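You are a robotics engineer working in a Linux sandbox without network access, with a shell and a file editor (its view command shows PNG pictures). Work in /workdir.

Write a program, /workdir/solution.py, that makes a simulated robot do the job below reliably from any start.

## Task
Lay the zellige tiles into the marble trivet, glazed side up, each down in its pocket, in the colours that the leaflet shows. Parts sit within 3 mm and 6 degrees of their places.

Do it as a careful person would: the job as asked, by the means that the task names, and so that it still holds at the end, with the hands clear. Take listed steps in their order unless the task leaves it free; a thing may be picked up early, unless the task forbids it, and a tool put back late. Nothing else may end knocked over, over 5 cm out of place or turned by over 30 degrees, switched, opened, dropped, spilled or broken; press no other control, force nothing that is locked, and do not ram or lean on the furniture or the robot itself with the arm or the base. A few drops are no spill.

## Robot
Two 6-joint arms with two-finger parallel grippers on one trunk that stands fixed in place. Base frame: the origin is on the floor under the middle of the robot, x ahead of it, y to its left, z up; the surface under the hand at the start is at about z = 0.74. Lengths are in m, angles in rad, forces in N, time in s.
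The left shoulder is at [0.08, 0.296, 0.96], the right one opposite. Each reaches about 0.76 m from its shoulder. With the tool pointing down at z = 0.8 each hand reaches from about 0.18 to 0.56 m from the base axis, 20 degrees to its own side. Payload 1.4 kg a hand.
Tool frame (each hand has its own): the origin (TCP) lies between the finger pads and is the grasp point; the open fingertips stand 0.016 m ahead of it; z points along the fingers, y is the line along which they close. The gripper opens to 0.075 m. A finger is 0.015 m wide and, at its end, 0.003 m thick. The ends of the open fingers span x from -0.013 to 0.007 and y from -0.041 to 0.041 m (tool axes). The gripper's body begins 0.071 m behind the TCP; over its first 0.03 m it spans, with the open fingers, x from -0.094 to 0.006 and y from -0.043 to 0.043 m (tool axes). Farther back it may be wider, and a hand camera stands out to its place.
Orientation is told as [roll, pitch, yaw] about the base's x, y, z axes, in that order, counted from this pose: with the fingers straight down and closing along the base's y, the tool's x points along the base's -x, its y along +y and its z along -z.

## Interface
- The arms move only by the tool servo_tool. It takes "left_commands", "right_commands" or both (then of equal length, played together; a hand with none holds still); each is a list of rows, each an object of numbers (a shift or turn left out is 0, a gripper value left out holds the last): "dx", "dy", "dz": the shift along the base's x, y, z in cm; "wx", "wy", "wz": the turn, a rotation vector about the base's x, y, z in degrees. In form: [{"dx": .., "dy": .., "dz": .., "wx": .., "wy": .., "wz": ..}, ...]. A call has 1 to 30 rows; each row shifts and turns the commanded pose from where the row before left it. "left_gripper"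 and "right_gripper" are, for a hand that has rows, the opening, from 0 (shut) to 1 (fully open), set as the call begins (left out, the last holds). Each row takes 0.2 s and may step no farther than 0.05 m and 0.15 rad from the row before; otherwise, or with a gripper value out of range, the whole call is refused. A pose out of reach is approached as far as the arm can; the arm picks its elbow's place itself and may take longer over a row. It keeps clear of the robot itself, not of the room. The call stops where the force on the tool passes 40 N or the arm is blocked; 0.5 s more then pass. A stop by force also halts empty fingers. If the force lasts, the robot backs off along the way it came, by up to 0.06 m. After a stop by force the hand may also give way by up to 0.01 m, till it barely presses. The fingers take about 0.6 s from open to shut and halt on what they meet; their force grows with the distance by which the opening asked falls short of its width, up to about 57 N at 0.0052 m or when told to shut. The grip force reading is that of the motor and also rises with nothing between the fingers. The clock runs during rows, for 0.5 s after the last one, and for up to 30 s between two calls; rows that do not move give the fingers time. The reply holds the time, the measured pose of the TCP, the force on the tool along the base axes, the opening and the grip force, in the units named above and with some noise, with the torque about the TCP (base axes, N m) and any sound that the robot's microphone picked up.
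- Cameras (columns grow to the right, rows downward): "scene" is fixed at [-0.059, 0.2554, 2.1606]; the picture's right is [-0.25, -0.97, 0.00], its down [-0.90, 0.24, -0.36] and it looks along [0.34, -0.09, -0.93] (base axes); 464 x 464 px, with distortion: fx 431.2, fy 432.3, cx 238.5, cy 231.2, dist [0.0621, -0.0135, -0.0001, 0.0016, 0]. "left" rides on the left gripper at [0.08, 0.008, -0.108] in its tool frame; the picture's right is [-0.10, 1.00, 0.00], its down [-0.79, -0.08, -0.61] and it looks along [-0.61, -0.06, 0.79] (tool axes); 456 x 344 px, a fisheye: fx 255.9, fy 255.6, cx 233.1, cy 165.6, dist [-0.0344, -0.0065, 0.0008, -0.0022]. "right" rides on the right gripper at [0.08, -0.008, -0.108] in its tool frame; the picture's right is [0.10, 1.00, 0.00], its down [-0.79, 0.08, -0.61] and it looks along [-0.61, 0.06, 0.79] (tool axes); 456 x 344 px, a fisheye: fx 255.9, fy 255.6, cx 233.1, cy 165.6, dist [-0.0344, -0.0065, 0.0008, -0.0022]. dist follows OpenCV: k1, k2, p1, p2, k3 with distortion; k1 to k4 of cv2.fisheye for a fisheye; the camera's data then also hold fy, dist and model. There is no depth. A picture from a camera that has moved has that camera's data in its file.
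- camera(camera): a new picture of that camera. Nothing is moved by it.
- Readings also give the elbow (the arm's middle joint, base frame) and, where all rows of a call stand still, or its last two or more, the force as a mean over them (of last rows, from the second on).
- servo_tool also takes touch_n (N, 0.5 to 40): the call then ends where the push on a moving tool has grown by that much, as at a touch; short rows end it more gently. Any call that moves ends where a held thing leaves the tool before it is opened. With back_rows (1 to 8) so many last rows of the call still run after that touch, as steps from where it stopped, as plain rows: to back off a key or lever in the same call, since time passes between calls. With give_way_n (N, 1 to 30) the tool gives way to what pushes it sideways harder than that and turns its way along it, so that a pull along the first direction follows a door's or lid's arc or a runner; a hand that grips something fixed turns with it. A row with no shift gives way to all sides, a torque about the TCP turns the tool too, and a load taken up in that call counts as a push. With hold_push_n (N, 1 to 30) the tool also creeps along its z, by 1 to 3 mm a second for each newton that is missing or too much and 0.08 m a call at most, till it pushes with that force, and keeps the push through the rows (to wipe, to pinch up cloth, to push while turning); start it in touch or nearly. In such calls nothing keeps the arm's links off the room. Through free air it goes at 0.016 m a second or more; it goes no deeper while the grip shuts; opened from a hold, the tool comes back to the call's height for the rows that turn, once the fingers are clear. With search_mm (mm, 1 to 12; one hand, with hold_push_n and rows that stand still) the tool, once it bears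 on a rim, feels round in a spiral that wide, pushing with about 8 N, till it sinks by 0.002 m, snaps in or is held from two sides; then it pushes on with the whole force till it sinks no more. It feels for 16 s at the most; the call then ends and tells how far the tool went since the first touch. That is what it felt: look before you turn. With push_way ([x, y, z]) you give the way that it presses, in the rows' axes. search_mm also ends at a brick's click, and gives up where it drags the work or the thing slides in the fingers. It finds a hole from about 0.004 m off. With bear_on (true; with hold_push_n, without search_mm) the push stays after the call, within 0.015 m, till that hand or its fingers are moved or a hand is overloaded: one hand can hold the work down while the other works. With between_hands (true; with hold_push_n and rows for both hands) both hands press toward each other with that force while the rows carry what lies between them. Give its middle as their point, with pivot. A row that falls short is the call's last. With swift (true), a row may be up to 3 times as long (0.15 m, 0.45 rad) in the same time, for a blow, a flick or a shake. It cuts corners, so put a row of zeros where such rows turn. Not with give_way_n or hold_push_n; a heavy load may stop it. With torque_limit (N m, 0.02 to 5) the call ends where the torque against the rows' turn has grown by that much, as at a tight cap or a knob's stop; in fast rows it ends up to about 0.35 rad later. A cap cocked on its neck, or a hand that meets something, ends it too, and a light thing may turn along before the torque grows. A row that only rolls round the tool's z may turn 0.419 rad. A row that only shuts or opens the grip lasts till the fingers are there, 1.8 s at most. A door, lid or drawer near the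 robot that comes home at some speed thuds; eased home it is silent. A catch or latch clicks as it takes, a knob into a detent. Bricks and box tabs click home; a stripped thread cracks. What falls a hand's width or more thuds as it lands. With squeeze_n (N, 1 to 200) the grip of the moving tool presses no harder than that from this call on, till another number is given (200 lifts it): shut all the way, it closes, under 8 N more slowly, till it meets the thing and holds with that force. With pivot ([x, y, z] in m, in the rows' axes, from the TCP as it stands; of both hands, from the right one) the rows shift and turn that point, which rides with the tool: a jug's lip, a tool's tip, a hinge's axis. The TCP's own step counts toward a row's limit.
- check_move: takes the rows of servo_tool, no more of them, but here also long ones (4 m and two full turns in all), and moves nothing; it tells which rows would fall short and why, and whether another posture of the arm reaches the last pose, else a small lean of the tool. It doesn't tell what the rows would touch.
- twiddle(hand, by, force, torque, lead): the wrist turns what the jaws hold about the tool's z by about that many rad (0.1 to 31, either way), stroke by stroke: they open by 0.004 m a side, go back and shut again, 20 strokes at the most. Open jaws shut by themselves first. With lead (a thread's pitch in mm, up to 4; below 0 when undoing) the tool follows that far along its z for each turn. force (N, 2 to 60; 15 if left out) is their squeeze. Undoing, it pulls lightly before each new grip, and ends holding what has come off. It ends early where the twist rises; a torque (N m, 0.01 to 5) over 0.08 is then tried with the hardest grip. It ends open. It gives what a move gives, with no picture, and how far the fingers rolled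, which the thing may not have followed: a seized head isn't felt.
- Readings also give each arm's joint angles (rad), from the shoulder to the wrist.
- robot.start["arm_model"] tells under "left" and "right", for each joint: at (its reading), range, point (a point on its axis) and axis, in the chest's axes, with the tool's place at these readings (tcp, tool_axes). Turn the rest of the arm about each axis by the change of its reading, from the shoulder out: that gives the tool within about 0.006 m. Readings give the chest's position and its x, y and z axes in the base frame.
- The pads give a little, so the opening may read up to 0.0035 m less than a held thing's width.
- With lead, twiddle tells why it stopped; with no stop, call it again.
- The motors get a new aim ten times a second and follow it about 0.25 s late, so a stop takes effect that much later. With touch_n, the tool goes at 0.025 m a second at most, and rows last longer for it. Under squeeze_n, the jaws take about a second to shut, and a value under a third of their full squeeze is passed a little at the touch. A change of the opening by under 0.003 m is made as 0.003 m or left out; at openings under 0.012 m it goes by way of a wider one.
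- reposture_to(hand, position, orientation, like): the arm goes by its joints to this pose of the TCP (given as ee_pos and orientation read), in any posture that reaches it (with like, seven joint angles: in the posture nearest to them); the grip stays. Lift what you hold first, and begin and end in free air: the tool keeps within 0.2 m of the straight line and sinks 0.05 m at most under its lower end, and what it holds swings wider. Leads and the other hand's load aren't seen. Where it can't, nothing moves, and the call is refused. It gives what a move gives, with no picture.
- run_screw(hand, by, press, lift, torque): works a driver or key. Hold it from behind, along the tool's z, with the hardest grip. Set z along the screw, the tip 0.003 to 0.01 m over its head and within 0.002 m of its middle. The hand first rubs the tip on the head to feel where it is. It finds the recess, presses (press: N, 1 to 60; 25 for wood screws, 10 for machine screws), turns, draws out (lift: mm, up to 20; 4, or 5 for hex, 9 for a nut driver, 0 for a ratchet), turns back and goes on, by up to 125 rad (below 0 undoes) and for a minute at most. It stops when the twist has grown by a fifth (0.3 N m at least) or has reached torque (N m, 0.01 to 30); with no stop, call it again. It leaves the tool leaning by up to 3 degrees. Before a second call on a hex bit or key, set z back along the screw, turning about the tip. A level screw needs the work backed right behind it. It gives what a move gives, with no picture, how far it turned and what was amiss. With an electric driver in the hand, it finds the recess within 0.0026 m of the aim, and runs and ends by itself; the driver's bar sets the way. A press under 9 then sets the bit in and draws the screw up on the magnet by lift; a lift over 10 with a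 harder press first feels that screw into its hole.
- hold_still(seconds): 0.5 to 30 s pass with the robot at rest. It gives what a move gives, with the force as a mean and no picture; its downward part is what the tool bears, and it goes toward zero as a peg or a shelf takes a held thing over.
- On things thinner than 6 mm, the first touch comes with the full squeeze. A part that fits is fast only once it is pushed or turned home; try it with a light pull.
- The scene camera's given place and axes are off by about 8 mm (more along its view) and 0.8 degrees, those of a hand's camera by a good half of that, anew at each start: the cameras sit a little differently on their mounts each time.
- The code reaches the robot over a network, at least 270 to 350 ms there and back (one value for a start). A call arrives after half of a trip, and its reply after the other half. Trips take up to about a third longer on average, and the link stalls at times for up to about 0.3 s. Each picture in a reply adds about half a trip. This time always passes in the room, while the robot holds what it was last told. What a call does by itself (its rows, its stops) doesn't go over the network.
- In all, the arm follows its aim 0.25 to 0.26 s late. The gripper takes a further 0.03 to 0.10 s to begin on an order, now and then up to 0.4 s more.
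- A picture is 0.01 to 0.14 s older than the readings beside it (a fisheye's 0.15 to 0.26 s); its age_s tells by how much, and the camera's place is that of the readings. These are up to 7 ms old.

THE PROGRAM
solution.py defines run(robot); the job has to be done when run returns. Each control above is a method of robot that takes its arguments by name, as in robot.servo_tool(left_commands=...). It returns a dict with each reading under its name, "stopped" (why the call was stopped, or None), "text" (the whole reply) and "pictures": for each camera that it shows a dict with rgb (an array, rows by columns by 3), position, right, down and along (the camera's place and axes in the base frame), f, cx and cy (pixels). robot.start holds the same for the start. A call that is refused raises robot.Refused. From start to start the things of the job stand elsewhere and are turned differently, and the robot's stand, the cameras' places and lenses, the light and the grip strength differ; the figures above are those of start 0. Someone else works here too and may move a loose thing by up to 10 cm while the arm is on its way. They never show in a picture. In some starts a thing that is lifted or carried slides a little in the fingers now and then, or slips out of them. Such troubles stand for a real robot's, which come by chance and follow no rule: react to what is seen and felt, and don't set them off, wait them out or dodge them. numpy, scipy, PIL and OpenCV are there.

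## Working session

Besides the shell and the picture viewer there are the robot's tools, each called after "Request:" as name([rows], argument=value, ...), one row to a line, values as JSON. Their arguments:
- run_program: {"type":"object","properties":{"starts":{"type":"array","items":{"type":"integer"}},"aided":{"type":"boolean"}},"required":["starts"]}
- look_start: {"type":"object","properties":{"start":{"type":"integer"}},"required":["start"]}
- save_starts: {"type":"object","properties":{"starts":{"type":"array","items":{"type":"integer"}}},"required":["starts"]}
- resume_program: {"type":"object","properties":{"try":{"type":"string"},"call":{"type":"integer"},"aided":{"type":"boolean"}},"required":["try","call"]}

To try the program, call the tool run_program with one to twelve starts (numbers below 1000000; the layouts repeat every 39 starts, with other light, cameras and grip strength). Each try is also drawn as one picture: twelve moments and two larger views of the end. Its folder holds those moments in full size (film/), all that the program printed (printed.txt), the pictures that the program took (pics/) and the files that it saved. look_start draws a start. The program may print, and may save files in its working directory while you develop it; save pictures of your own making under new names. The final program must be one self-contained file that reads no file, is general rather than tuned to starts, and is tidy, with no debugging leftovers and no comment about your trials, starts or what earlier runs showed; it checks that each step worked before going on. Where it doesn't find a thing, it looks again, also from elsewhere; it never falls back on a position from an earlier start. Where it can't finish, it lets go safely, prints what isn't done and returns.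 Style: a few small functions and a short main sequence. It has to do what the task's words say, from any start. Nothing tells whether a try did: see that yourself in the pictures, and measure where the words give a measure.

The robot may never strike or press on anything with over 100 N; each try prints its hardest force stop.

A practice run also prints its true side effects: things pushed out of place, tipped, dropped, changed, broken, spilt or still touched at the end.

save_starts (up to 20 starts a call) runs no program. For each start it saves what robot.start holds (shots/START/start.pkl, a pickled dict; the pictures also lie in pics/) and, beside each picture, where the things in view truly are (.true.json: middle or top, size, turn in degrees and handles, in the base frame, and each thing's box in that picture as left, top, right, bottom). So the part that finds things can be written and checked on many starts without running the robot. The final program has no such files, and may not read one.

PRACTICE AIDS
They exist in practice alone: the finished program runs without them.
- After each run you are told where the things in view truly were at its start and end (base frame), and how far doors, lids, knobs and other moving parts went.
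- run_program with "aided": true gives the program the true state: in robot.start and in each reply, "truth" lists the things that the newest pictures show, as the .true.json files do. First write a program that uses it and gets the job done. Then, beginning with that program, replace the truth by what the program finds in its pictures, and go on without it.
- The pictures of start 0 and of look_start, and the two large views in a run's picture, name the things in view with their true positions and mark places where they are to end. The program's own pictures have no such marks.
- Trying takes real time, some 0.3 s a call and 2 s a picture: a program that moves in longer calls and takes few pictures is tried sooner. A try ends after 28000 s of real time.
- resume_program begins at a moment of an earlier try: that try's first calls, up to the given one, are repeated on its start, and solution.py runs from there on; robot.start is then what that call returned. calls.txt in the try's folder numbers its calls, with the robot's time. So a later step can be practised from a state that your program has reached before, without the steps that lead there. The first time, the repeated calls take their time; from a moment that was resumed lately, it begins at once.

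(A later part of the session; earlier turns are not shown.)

```bash
cd /workdir && cat src/c_find.py
```

```text
# ---------------------------------------------------------------- finding tiles

WORKTOP = (0.16, 0.78, -0.74, 0.76)
# For each glaze, the mix of log red, green and blue that is lower on it than around it.
CONTRAST = {"red": (-1, 1, 0), "blue": (1, 0, -1), "green": (1, -1, 0), "yellow": (0, -1, 1), "black": (1, 0, 0)}
TILE_LINES = {shape: [polygon_edges(lifted(grown(outline, -inset), -depth), 3 * MM) for inset, depth in PROFILE]
              for shape, outline in OUTLINE.items()}
TILTS = [tilt * DEG * np.array([0, 0, 0, np.cos(way), np.sin(way), 0]) for tilt, count in ((11, 6), (22, 12), (33, 16))
         for way in np.arange(count) * 2 * np.pi / count]


def lines_in_sight(view, shape, T, foot=True):
    """Those of a tile's edges that the camera sees."""
    top, glaze, waist, bottom = TILE_LINES[shape]
    eye = apply(inv(T), view.camera[:3, 3])

    def facing(edges, slope=0.0):
        rays = eye - edges[:, 0]
        share = (rays * (edges[:, 2] - (0, 0, slope))).sum(1) / np.linalg.norm(rays, axis=1)
        if "star" not in shape or eye[2] < 30 * MM:
            return share
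        x, y, _ = (edges[:, 0] - 0.6 * rays * edges[:, 0, 2:] / rays[:, 2:]).T
        behind = np.hypot(x, y) * np.cos(abs(wrap(np.arctan2(y, x), np.pi / 4)) - np.pi / 4) < 0.73 * OUTLINE[shape][0, 0]
        return np.where(behind, 0, share)

    return np.concatenate([top[(eye[2] > 0) | (facing(top) > 0)], glaze[facing(glaze) > 0.12],
                           waist[foot & (facing(waist) > 0.4) & (facing(waist, 0.7) < 0)],
                           bottom[foot & ((eye[2] < -THICK) | (facing(bottom, 0.7) > 0))]])


def line_match(view, shape, T, foot=True, grain=None, shifts=np.zeros((1, 2))):
    """The length of a tile's edges in the picture, and how much of it the picture bears out at each of some shifts."""
    edges = lines_in_sight(view, shape, T, foot)
    uv, ahead = view.pixels(apply(T, np.array([edges[:, 0], edges[:, 0] + 3 * MM * edges[:, 1]])))
    way = (ahead - uv) @ (1, 1j) * view.shows(uv) + 1e-9
    seen, wanted = sample(view.grain if grain is None else grain, uv + shifts[:, None]), way**2 / abs(way)
    return abs(way).sum(), seen[..., 0] @ wanted.real + seen[..., 1] @ wanted.imag


def match_tile(view, shape, T, reach, foot=True):
    """As match_edges, for changes of colour of any kind."""
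    edges = lines_in_sight(view, shape, T, foot)
    uv, normal = edges_in_picture(view, edges, T)
    along = 1.5 * normal[:, None, ::-1] * (1, -1)
    logs = logs_of(sum(sample(view.rgb, across(uv, normal, reach) + k * along) for k in (-1, 0, 1)) / 3)
    offset, change = peak(np.linalg.norm(logs[:, 2:] - logs[:, :-2], axis=2), reach)
    visible = view.shows(uv + 2 * normal) & view.shows(uv - 2 * normal)
    found = visible & (change > 0.03)
    return view, edges[found, 0], (uv + normal * offset[:, None])[found], normal[found], visible.sum()


def search_tile(view, shape, guesses, reach, prior, foot=True, tries=3):
    """Shifts each guess by up to reach pixels to where it fits best, and refines the best ones, held by prior(guess).

    Returns the best pose, how much speaks for it, and how clearly its edges show (0 to 1)."""
    shifts, grain = np.mgrid[-reach:reach + 1:2, -reach:reach + 1:2].reshape(2, -1).T, cv2.GaussianBlur(view.grain, (0, 0), 1.2)
    starts, fits = [], []
    for T in guesses:
        length, shown = line_match(view, shape, T, foot, grain, shifts)
        uv = view.pixels(T[:3, 3] + [(0, 0, 0), (MM, 0, 0), (0, MM, 0)])
        starts.append((shown.max() - 0.3 * length, shifted(T, *MM * np.linalg.solve((uv[1:] - uv[0]).T, shifts[shown.argmax()]))))
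    for _, T in sorted(starts, key=first, reverse=True)[:tries]:
        T, _ = fit_edges(lambda T, reach: [match_tile(view, shape, T, reach, foot)], T, (4, 3, 2, 1.5), prior(T))
        length, (shown,) = line_match(view, shape, T, foot)
        fits.append((T, shown - 0.3 * length, shown / length))
    return best_fit(fits)


def best_fit(fits):
    return max(fits, key=lambda fit: fit[1])


def first(row):
    return row[0]


def turned(T, by):
    return [T @ level((0, 0, 0), turn) for turn in (0, -by, by)]


def lying_fit(view, tile):
    """As search_tile, for a tile that lies level or leans on something."""
    guesses, ray = turned(level(tile.pose[:3, 3], yaw_of(tile.pose)), 10 * DEG), (view.camera - tile.pose)[:3, 3]
    flat = search_tile(view, tile.shape, guesses, 26, lambda T: upright(T, 4 * MM))
    guesses = [stepped(T, tilt) for T in guesses for tilt in TILTS]
    tilted = search_tile(view, tile.shape, [T for T in guesses if T[:3, 2] @ ray > 0.25 * np.linalg.norm(ray)], 26,
                         lambda T: near_to(T, 4 * MM, 10 * DEG), tries=5)
    return tilted if tilted[1] > 1.04 * flat[1] and 6.5 * DEG < tilt_of(tilted[0]) < 45 * DEG else flat


def standing_fit(view, tile):
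    """As search_tile, for a tile that stands on one of its sides."""
    hull = cv2.convexHull(np.float32(OUTLINE[tile.shape]))[:, 0]
    sides = {round(np.arctan2(y, x) / DEG) % round(SYMMETRY[tile.shape] / DEG) for x, y in np.roll(hull, -1, 0) - hull}
    guesses = [level(tile.pose[:3, 3], heading) @ pose(turn=(np.pi / 2, 0, 0)) @ level((0, 0, THICK / 2), -side * DEG)
               for side in sides for heading in np.arange(0, 360, 12) * DEG]
    T, support, clear = search_tile(view, tile.shape, guesses, 26, lambda T: upright(T, 2 * MM), tries=5)

    def unglazed(T):
        points, _, outward = np.moveaxis(TILE_LINES[tile.shape][0], 1, 0)
        band = points[(apply(inv(T), view.camera[:3, 3]) * outward).sum(1) > 30 * MM] - (0, 0, 3 * MM)
        return np.mean(logs_of(sample(view.rgb, view.pixels(apply(T, band)))) @ CONTRAST[tile.colour])

    return min(T, T @ pose((0, 0, -THICK), (np.pi, 0, 0)), key=unglazed), support, clear


def close_fit(view, tile):
    """The pose of a tile from one slanting view, and how clearly it shows."""
    lying, standing = lying_fit(view, tile), standing_fit(view, tile)
    return (standing if standing[1] > 1.3 * lying[1] and standing[2] > 0.6 else lying)[::2]


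def quality(view, points):
    """How much a view tells about level things at these points: most when they are near and right below."""
    rays = view.camera[:3, 3] - points
    length = np.linalg.norm(rays, axis=-1)
    return np.maximum(rays[..., 2] / length - 0.5, 0) / length**2


def best_views(views, point, count=3):
    ring = point + lifted(OUTLINE["large star"])
    worth = [quality(view, point) * view.shows(view.pixels(ring)).mean() ** 3 for view in views]
    return [views[k] for k in np.argsort(worth)[::-1][:count] if worth[k] >= 0.1 * max(worth)]


def worktop_grid(cell):
    x, y = np.meshgrid(np.arange(*WORKTOP[:2], cell), np.arange(*WORKTOP[2:], cell), indexing="ij")
    return np.stack([x, y, np.full_like(x, TRIVET_Z)], -1)


def glaze_spots(views, trivet, cell=2 * MM):
    """For each colour, the places that look like that glaze, the likeliest first."""
    grid, total, maps = worktop_grid(cell), 1e-3, dict.fromkeys(CONTRAST, 0)
    grid[outside(trivet, grid) < 0, 2] += 15 * MM
    for view in views:
        logs, shown = view.from_above(logs_of(view.rgb), grid)
        r, g, b = np.moveaxis(logs, -1, 0)
        around = cv2.morphologyEx(np.where(shown, r, -3), cv2.MORPH_CLOSE, np.ones((25, 25)))
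        margins = {"red": np.minimum(r - g - 0.5, b - g + 0.45), "blue": np.minimum(b - r - 0.25, b - g),
                   "green": np.minimum(g - r - 0.22, g - b), "yellow": np.minimum(g - b - 0.55, g - r + 0.5),
                   "black": np.minimum(around - r - 0.55, 0.3 - np.ptp(logs, axis=2))}
        weight = shown * quality(view, grid)
        total = total + weight
        for colour, margin in margins.items():
            maps[colour] = maps[colour] + weight * np.clip(0.5 + margin / 0.2, 0, 1)
    spots = {}
    for colour, summed in maps.items():
        seen = cv2.GaussianBlur(summed / total, (0, 0), 8 * MM / cell)
        peaks = (seen > 0.2) & (seen == cv2.dilate(seen, np.ones((17, 17))))
        spots[colour] = grid[peaks][np.argsort(-seen[peaks])]
    return spots


def stands_out(view, tile):
    """How much more the tile's place looks like its glaze than a ring around it does."""
    points, _, outward = np.moveaxis(TILE_LINES[tile.shape][0], 1, 0)
    inside, ring = (view.pixels(apply(tile.pose, p)) for p in (np.r_[0.8 * points, 0.45 * points], points + 10 * MM * outward))
    if view.shows(inside).mean() < 0.7 or view.shows(ring).mean() < 0.5:
        return 0
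    inside, ring = (logs_of(sample(view.rgb, uv))[view.shows(uv)] @ CONTRAST[tile.colour] for uv in (inside, ring))
    return np.median(ring) - np.percentile(inside, 75)


def identify(views, colour, spot):
    """The tile of that colour that fits best at a spot if it lies level, and how sure that is."""
    finds = [(None, 0)]
    for view in views:
        fits = [(shape, *search_tile(view, shape, [level(spot, yaw) for yaw in np.arange(0, SYMMETRY[shape], 15 * DEG)], 10,
                                     lambda T: upright(T, MM), tries=2)) for shape, glaze, _, _ in LEAFLET if glaze == colour]
        shape, T, _, clear = max(fits, key=lambda fit: fit[2])
        tile = Tile(shape, colour, T)
        finds.append((tile, max(clear, 0) * stands_out(view, tile)))
    return best_fit(finds)


# ---------------------------------------------------------------- finding the trivet

POCKET_EDGES = [polygon_edges(pocket.outline, 4 * MM) for pocket in all_pockets()]
RIM_EDGES = polygon_edges(lifted(RIM), 8 * MM) * np.array([1, 1, -1])[:, None]


def fit_trivet(views, T, pockets, reaches, prior=lambda T: []):
    """The trivet's pose from its rim, its empty pockets and the tiles that lie in it."""
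    rims = np.concatenate([RIM_EDGES] + [edges for edges, pocket in zip(POCKET_EDGES, pockets) if not pocket.filled])

    def laid(view, pocket, T, reach):
        _, points, goal, normal, shown = match_tile(view, pocket.shape, T @ pocket.seat, reach, foot=False)
        return view, apply(pocket.seat, points[::2]), goal[::2], normal[::2], shown / 2

    def match(T, reach):
        return [match_edges(view, rims, T, reach) for view in views] + [
            laid(view, pocket, T, reach) for view in views for pocket in pockets if pocket.filled]

    return fit_edges(match, T, reaches, prior)


def search_trivet(view, T, pockets):
    """The trivet's pose in one view, within some millimetres of T; and how well it fits."""
    lines = [RIM_EDGES]
    for edges, pocket in zip(POCKET_EDGES, pockets):
        top = TILE_LINES[pocket.shape][0] @ pocket.seat[:3, :3].T + [pocket.seat[:3, 3], (0, 0, 0), (0, 0, 0)]
        lines.append(top if pocket.filled else edges)
    points, along, _ = np.moveaxis(np.concatenate(lines), 1, 0)
    uv, ahead = view.pixels(apply(T, np.array([points, points + MM * along])))
    way = ((ahead - uv) @ (1, 1j))[view.shows(uv)]
    shifts = np.mgrid[-7:7.1, -7:7.1, -4.5:4.6:1.5].reshape(3, -1).T * MM
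    grain = cv2.GaussianBlur(view.grain, (0, 0), 1.5) * view.free[..., None]
    seen = sample(grain, view.pixels(apply(T, points[view.shows(uv)]) + shifts[:, None])) @ (1, 1j)
    guess = shifted(T, *shifts[(seen @ (abs(way) / way) ** 2).real.argmax()])
    return fit_trivet([view], guess, pockets, (5, 3.5, 2.5, 2), near_to(guess, 0.5 * MM, 0.05 * DEG))


def trivet_guesses(view, cell=2.5 * MM):
    """Poses at which the pattern of pockets, darker than the marble, matches the picture best."""
    grid = worktop_grid(cell)
    grey, shown = view.from_above(np.log(view.grey + 10), grid)
    shown = shown.astype(np.float32)
    mean = cv2.GaussianBlur(grey * shown, (0, 0), 6) / (cv2.GaussianBlur(shown, (0, 0), 6) + 1e-6)
    dark, half, found = np.clip(mean - grey, -0.2, 0.2) * shown, 72, []
    for yaw in np.arange(0, 45, 3) * DEG:
        pattern = np.zeros((2 * half + 1, 2 * half + 1), np.float32)
        for pocket in all_pockets()[:17]:
            corners = apply(level((0, 0, 0), yaw), pocket.outline)[:, 1::-1] / cell + half
            cv2.fillPoly(pattern, [np.round(16 * corners).astype(np.int32)], 1, shift=4)
        score = cv2.filter2D(dark, -1, pattern - cv2.GaussianBlur(pattern, (0, 0), 6), borderType=cv2.BORDER_CONSTANT)
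        found.append((level(grid.reshape(-1, 3)[score.argmax()], yaw), score.max()))
    return [best_fit(found)[0] @ level((0, 0, 0), k * np.pi / 4) for k in range(4)]


def find_trivet(view, pockets):
    """The trivet's pose and how well it fits, with no guess given."""
    return best_fit(fit_trivet([view], guess, pockets, (7, 5, 4, 3, 2, 1.5)) for guess in trivet_guesses(view))


def offset_in(view, pocket, trivet):
    """How far from its seat a pocket's tile shows in a view (of no matter how far away); infinite if it does not."""
    seat = trivet @ pocket.seat
    T, _, clear = search_tile(view, pocket.shape, [seat], 8, lambda T: upright(T, 0.05 * MM), foot=False)
    return apart(T, seat) + 0.02 * abs(wrap(yaw_of(T) - yaw_of(seat))) if clear > 0.35 else np.inf


def is_laid(view, pocket, trivet):
    return offset_in(view, pocket, trivet) < 3 * MM and stands_out(view, Tile(*pocket.kind, trivet @ pocket.seat)) > 0.2
```

```bash
cd /workdir && cat src/d_arm.py src/e_plan.py
```

```text
# ---------------------------------------------------------------- moving the arms

FULL_OPENING = 75 * MM
LOWEST = np.array([-2.0, -1.5, 0.55, -1.4, -1.47, -1.9])
HIGHEST = np.array([2.0, 2.0, 2.95, 1.4, 1.47, 1.9])
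OVERRUN = np.array([0.04, 0.04, 0.15, 0.11, 0.04, 0.12])  # how far a correction may take the joints beyond these
TIP = np.array([0, 0, 16 * MM])
TRAVEL_Z = 0.805  # of the fingertips
CAMERA_BOX = np.array(list(itertools.product((0.06, 0.1), (-0.03, 0.03), (-0.125, -0.1))))
BODY_BOX = np.array(list(itertools.product((-0.094, 0.006), (-0.055, 0.055), (-0.15, -0.071))))
KNUCKLES = np.array(list(itertools.product([0.007], (-0.05, 0.05), (-0.09, -0.045))))


class Trouble(Exception):
    """A step did not go as it should."""


def as_row(step):
    return dict(zip(("dx", "dy", "dz", "wx", "wy", "wz"), np.r_[step[:3] * 100, step[3:] / DEG].tolist()))


def lowest(tool):
    """The height of the lowest point of the hand, or of a tile in it."""
    return apply(tool, np.r_[CAMERA_BOX, TIP + lifted(OUTLINE["petal"], 8 * MM)])[:, 2].min()


def footing(side, errors):
    """The shift and tilt of an arm's foot."""
    foot = np.array([0.06, 0.3 * side, 0.96])
    return pose(foot + errors[6:9], (*errors[9:11], 0)) @ pose(-foot)


def true_tool(side, reading, errors):
    """The tool's true pose, given the offsets of the six joints and of the arm's foot."""
    return footing(side, errors) @ tool_for(side, joints_for(side, reading)[0] + errors[:6])


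class Arm:
    """One arm. Its poses are true ones; only what is read from and told to the robot is in the motors' terms."""

    def __init__(self, robot, name):
        self.robot, self.name, self.side = robot, name, 1 if name == "left" else -1
        self.errors = np.r_[np.zeros(9), 0.2 * DEG * self.side, -0.85 * DEG]
        self.mount, self.white = nominal_mount(self.side), np.full(3, 255.0)
        self.parked = tool_pose((0.28, 0.38 * self.side, 0.94))
        self.read(robot.start)
        self.told, self.mishaps = self.reading.copy(), []

    def call(self, control, **arguments):
        try:
            return getattr(self.robot, control)(**arguments)
        except self.robot.Refused as refusal:
            raise Trouble(f"{control} was refused: {refusal}") from refusal

    def read(self, reply):
        turn = Rotation.from_euler("xyz", reply[self.name + "_orientation"]).as_matrix()
        self.reading = pose(reply[self.name + "_ee_pos"], turn) @ DOWN
        self.opening = reply[self.name + "_width"]
        self.reply = reply

    @property
    def tool(self):
        return true_tool(self.side, self.reading, self.errors)

    @property
    def aim(self):
        return true_tool(self.side, self.told, self.errors)

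    def joints(self, T):
        angles, spare = joints_for(self.side, inv(footing(self.side, self.errors)) @ T)
        return angles - self.errors[:6], spare

    def reaches(self, T):
        """Whether the joints allow a pose, with the hand clear of the robot's own body."""
        angles, spare = self.joints(T)
        if spare <= 0 or (angles < LOWEST).any() or (angles > HIGHEST).any():
            return False
        told = tool_for(self.side, angles)
        camera = apply(told, CAMERA_BOX)
        clears_foot = np.hypot(*(camera.mean(0)[:2] - (0.06, 0.3 * self.side))) > 0.085
        clears_shelf = (camera[:, 0].min() > 0.177 or camera[:, 2].min() > 0.86) and apply(told, KNUCKLES)[:, 0].min() > 0.168
        return clears_foot and clears_shelf

    def heading_to(self, point):
        return np.arctan2(point[1] - 0.3 * self.side, point[0] - 0.06)

    def shyness(self, T):
        """About how often something has gone wrong in a pose like this."""
        return sum(np.exp(-np.sum((step_to(P, T) / np.repeat([0.05, 0.4], 3)) ** 2)) for P in self.mishaps)

    def in_motor_terms(self, T):
        return tool_for(self.side, np.clip(self.joints(T)[0], LOWEST - OVERRUN, HIGHEST + OVERRUN))

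    def reset(self, T):
        """Goes to a pose whatever the arm was told before."""
        self.told = self.in_motor_terms(T)
        angles = Rotation.from_matrix((self.told @ DOWN)[:3, :3]).as_euler("xyz")
        self.read(self.call("reposture_to", hand=self.name, position=self.told[:3, 3].tolist(), orientation=angles.tolist()))

    def line(self, T, pace=30 * MM):
        aim = self.aim
        step = step_to(aim, T)
        count = int(max(np.linalg.norm(step[:3]) / pace, np.linalg.norm(step[3:]) / 0.12)) + 1
        return [stepped(aim, step * (k + 1) / count) for k in range(count)]

    def arc(self, T):
        """A way on which the joints turn evenly, but which neither sags nor swings out to the back."""
        aim = self.aim
        start, end = joints_for(self.side, aim)[0], joints_for(self.side, T)[0]
        count = int(max(abs(end - start).sum() / 0.13, 1.3 * len(self.line(T))))
        path = []
        for s in np.arange(1, count + 1) / count:
            P = tool_for(self.side, (1 - s) * start + s * end)
            back = (1 - s) * aim[0, 3] + s * T[0, 3] - min(0.05, apart(aim, T) / 4) * np.sin(np.pi * s)
            low = (1 - s) * lowest(aim) + s * lowest(T)
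            path.append(shifted(P, x=min(0, max(back, 0.42) - P[0, 3]), z=max(0, low - lowest(P))))
        return path

    def follow(self, path, rest=0, **options):
        for k in range(0, max(len(path), 1), 24):
            play({self: path[k:k + 24]}, rest * (k + 24 >= len(path)), **options)

    def aim_for(self, T):
        """The aim that makes up for how far the tool stands off its present one."""
        return stepped(self.aim, step_to(self.tool, T))

    def steer(self, T, rest=1, **options):
        self.follow(self.line(self.aim_for(T), 6 * MM), rest, **options)

    def approach(self, T):
        """Bobs up and comes down to a pose: on a like way the joints' friction acts alike."""
        aim = self.aim_for(T)
        self.follow(self.line(shifted(aim, z=10 * MM)) + [shifted(aim, z=z * MM) for z in (16, 16, 12, 8, 4, 0)], rest=1)

    def push_down(self, rows=10, force=6):
        """Sinks till the tool bears on something."""
        self.follow([], rest=rows, hold_push_n=force, push_way=[0, 0, -1])
        self.told[2, 3] = self.reading[2, 3] - force * 0.6 * MM

    def rise(self, height=TRAVEL_Z, **options):
        """Goes straight up till the fingertips are at that height."""
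        aim = self.aim
        self.follow(self.line(shifted(aim, z=max(0, height - apply(aim, TIP)[2])), 15 * MM), **options)

    def travel(self, T, rest=4, **options):
        """Goes to a pose over the top of whatever lies on the table."""
        if apply(self.tool, TIP)[2] < TRAVEL_Z - 8 * MM:
            self.rise()
        above = shifted(T, z=max(0, TRAVEL_Z - apply(T, TIP)[2]))
        self.follow(self.arc(above) + [shifted(T, z=(above - T)[2, 3] * s) for s in (0.5, 0)], rest, **options)
        if np.linalg.norm(step_to(self.tool, T)[:3]) > 20 * MM:
            raise Trouble(f"the {self.name} hand did not get where it was sent")

    def park(self):
        if apart(self.aim, self.parked) > 0.02:
            self.travel(self.parked, rest=0)

    def look(self):
        view = View(self.call("camera", camera=self.name)["pictures"][self.name], self.white)
        view.camera, view.reading, view.opening = self.tool @ self.mount, self.reading, self.opening
        hide_hand(view, self.tool, self.opening)
        return view


def play(paths, rest=0, opening=None, **options):
    """Runs paths of equal length, one for each arm, and lets the arms settle for some rows."""
    ways = {arm: [arm.told] + [arm.in_motor_terms(T) for T in path] for arm, path in paths.items()}
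    for arm, way in ways.items():
        options[arm.name + "_commands"] = [as_row(step_to(a, b)) for a, b in zip(way, way[1:])] + [{"dx": 0.0}] * rest
        if opening is not None:
            options[arm.name + "_gripper"] = float(np.clip(opening / FULL_OPENING, 0, 1))
    reply = arm.call("servo_tool", **options)
    stopped = reply["stopped"] or next((line for line in reply["text"].splitlines() if "out of reach" in line), None)
    for arm, way in ways.items():
        arm.read(reply)
        arm.told = arm.reading.copy() if stopped else way[-1]
    if stopped:
        raise Trouble(stopped)


# ---------------------------------------------------------------- calibrating on the trivet

def viewpoints(arm, spot, count):
    """Reachable poses, as unlike each other as can be, from which the camera sees a spot."""
    ahead = arm.heading_to(spot)
    poses = [level((*spot[:2], z), ahead + turn * DEG) @ pose((-back, 0, 0)) @ tool_pose((0, 0, 0), aside * DEG, lean * DEG)
             for z in (0.85, 0.9) for back in (0.03, 0.08, 0.14, 0.2) for turn in (0, -35, 35, -70, 70)
             for aside in (0, -25, 25) for lean in (0, 15, 30)]
    seen = [apply(inv(T @ arm.mount), spot) for T in poses]
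    poses = [T for T, (x, y, z) in zip(poses, seen) if -0.5 < y / z < 0 and abs(x / z) < 0.45
             and arm.reaches(T) and abs(arm.joints(T)[0][5]) < 1.7 and arm.shyness(T) < 0.5]
    if len(poses) < count:
        raise Trouble(f"the {arm.name} hand cannot get a view of the trivet")
    angles, chosen = np.array([arm.joints(T)[0] for T in poses]), [0]
    while len(chosen) < count:
        chosen.append(np.linalg.norm(angles[:, None] - angles[chosen], axis=2).min(1).argmax())
    return [poses[k] for k in sorted(chosen, key=lambda k: angles[k, 5])]


def calibrate(sightings, trivet):
    """Sets the arms' errors so that all sightings (reading, trivet's pose from the tool) agree; returns its pose."""
    usual = np.array([np.r_[arm.errors, 0, 0] for arm in sightings])
    spread = np.array([2 * DEG] * 6 + [6 * MM, 6 * MM, 3 * MM] + [0.3 * DEG] * 2 + [0.4 * DEG] * 2)

    def unpack(p):
        return level((*p[:2], TRIVET_Z), p[2]), zip(sightings, usual + p[3:].reshape(usual.shape) * spread)

    def misses(p):
        T, arms = unpack(p)
        found = [step_to(T, true_tool(arm.side, reading, e) @ pose(turn=(*e[11:], 0)) @ seen)
                 for arm, e in arms for reading, seen in sightings[arm]]
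        return np.r_[np.ravel(np.divide(found, [MM] * 3 + [0.15 * DEG] * 3)), p[3:]]

    fit = least_squares(misses, np.r_[trivet[:2, 3], yaw_of(trivet), np.zeros(usual.size)], loss="soft_l1", f_scale=2)
    if np.percentile(abs(fit.fun), 95) > 4:
        raise Trouble("the views of the trivet do not agree")
    trivet, arms = unpack(fit.x)
    for arm, e in arms:
        arm.errors, arm.mount = e[:11], pose(turn=(*e[11:], 0)) @ arm.mount
    return trivet


def study_trivet(arm, trivet):
    """Looks at the trivet from several sides: finds the camera's mount and white, and returns the sightings."""
    views = []
    for T in viewpoints(arm, trivet[:3, 3], 6):
        arm.travel(T, rest=5, opening=45 * MM)
        views.append(arm.look())
    mounts = sorted((find_mount(view, arm.side, view.opening) for view in views), key=lambda fit: -fit[1])[:3]
    arm.mount = stepped(arm.mount, np.median([step_to(arm.mount, mount) for mount, _ in mounts], 0))
    sightings, whites = [], []
    for view in views:
        T, share = find_trivet(view, all_pockets())
        T = T @ level((0, 0, 0), np.pi * round((yaw_of(trivet) - yaw_of(T)) / np.pi))
        if share > 0.65 and abs(wrap(yaw_of(trivet) - yaw_of(T))) < 15 * DEG:
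            sightings.append((view.reading, arm.mount @ inv(view.camera) @ T))
            uv = view.pixels(apply(T, RIM_EDGES[:, 0] * 0.93))
            whites += list(sample(view.rgb, uv)[view.shows(uv)])
    if len(sightings) < 3:
        raise Trouble(f"the {arm.name} hand does not see the trivet well")
    arm.white = arm.white * np.median(whites, 0)
    return sightings


# ---------------------------------------------------------------- choosing grips

# The ways to hold each shape: the hand's heading on the tile, the width between the fingers, and whether that is firm.
HOLDS = {"petal": [(0, 30 * MM, True), (50.2 * DEG, 43.5 * MM, False), (-50.2 * DEG, 43.5 * MM, False)],
         "diamond": [(32.2 * DEG, 28.8 * MM, True), (-32.2 * DEG, 28.8 * MM, True)],
         "large star": [(22.5 * DEG, 49.5 * MM, True)], "small star": [(22.5 * DEG, 37 * MM, True)]}
LEANS = np.array([0, 10, 20, 27, 34, 40, 45, -10, -20]) * DEG
BITE = 8 * MM  # how far the fingers reach down a tile's sides


def tips_at(position, yaw, lean):
    """The tool pose that brings the lowest corners of the fingers down to a point."""
    return level(position, yaw) @ tool_pose(7 * MM * np.sin([lean, 0, abs(lean)]), 0, lean) @ pose(-TIP)


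def can_work(arm, tool):
    """Whether the arm reaches a pose and the space above it, with its hand clear of what lies on the table."""
    return (tool[1, 3] * arm.side > -0.16 and apply(tool, np.r_[CAMERA_BOX, BODY_BOX])[:, 2].min() > 0.774
            and arm.reaches(tool) and arm.reaches(shifted(tool, z=0.05)))


def clears_leaflet(tool):
    """The leaflet stands right behind the rearmost tiles and leans back."""
    x, _, z = apply(tool, BODY_BOX).T
    return tool[0, 3] < 0.46 or (x - tool[0, 3] < 0.75 * (z - TABLE_Z) + 10 * MM).all()


def top_points(shape, T):
    rim = TILE_LINES[shape][0][:, 0]
    return apply(T, np.r_[rim, 0.6 * rim[::2]])


class Grip:
    """One way for one arm to hold a tile."""

    def __init__(self, arm, heading, width, firm, lean):
        self.arm, self.width, self.firm, self.lean = arm, width, firm, lean
        self.hold = tips_at((0, 0, -BITE), heading, lean)  # the tool in the tile's frame
        self.cost = 8 * (not firm) + (abs(lean - 8 * DEG) / (20 * DEG)) ** 3

    def room(self, T, obstacles):
        """The least gap between any of these points and the backs of the fingers, shut on a tile at T."""
        x, y, z = apply(inv(T @ self.hold), obstacles).T
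        up = TIP[2] - z
        beside = (up > -2 * MM) & (x < 10 * MM) & (x > -9 * MM - 0.8 * up)
        return np.min(abs(y[beside]) - self.width / 2 - 2.6 * MM - 0.14 * up[beside], initial=1)

    def works(self, T, obstacles):
        return can_work(self.arm, T @ self.hold) and clears_leaflet(T @ self.hold) and self.room(T, obstacles) > 3 * MM

    def strain(self, T):
        """How near the arm comes to the ends of its reach and of its wrist's turns, and to its mishaps."""
        *_, elbow, _, bend, roll = self.arm.joints(T @ self.hold)[0]
        return 4 * max(0, 0.9 - elbow) + 0.3 * bend**2 + 0.1 * roll**2 + 2 * self.arm.shyness(T @ self.hold)


def options(grips, shape, T, obstacles):
    """For each grip that works on a tile at T: its strain there, and the tile's pose that goes with it."""
    found = {grip: [(grip.strain(P), P) for P in alike(shape, T) if grip.works(P, obstacles)] for grip in grips}
    return {grip: min(rows, key=first) for grip, rows in found.items() if rows}


def cheapest(takes, puts):
    """Of the grips that work at both ends of a move, the best: cost, grip, and the tile's poses before and after."""
    moves = [(grip.cost + takes[grip][0] + puts[grip][0], grip, takes[grip][1], puts[grip][1]) for grip in takes if grip in puts]
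    return min(moves, key=first, default=(99, None, None, None))


def slanting_view(arms, point):
    """An arm, and a pose from which its camera sees a point from close by at a slant."""
    views, slants = [], ((38, 55), (25, 55), (10, 40), (-5, 25))
    for arm, turn, aside, (lean, slant) in itertools.product(arms, np.arange(-90, 91, 30), (0, -0.05, 0.05), slants):
        tool = tips_at((0, aside, TRAVEL_Z), 0, lean * DEG)
        x, _, z = (tool @ arm.mount)[:3, 3]
        tool = shifted(tool, x=-x - (z - point[2]) * np.tan(slant * DEG))
        tool = level((*point[:2], 0), arm.heading_to(point) + turn * DEG) @ tool
        if can_work(arm, tool) and can_work(arm, shifted(tool, x=-14 * MM)):
            cost = abs(turn) / 30 + 40 * abs(aside) - lean / 30 - slant / 6 - arm.side * point[1]
            views.append((cost + 5 * arm.shyness(tool), arm, tool))
    if not views:
        raise Trouble("a tile lies out of reach")
    return min(views, key=first)[1:]
```

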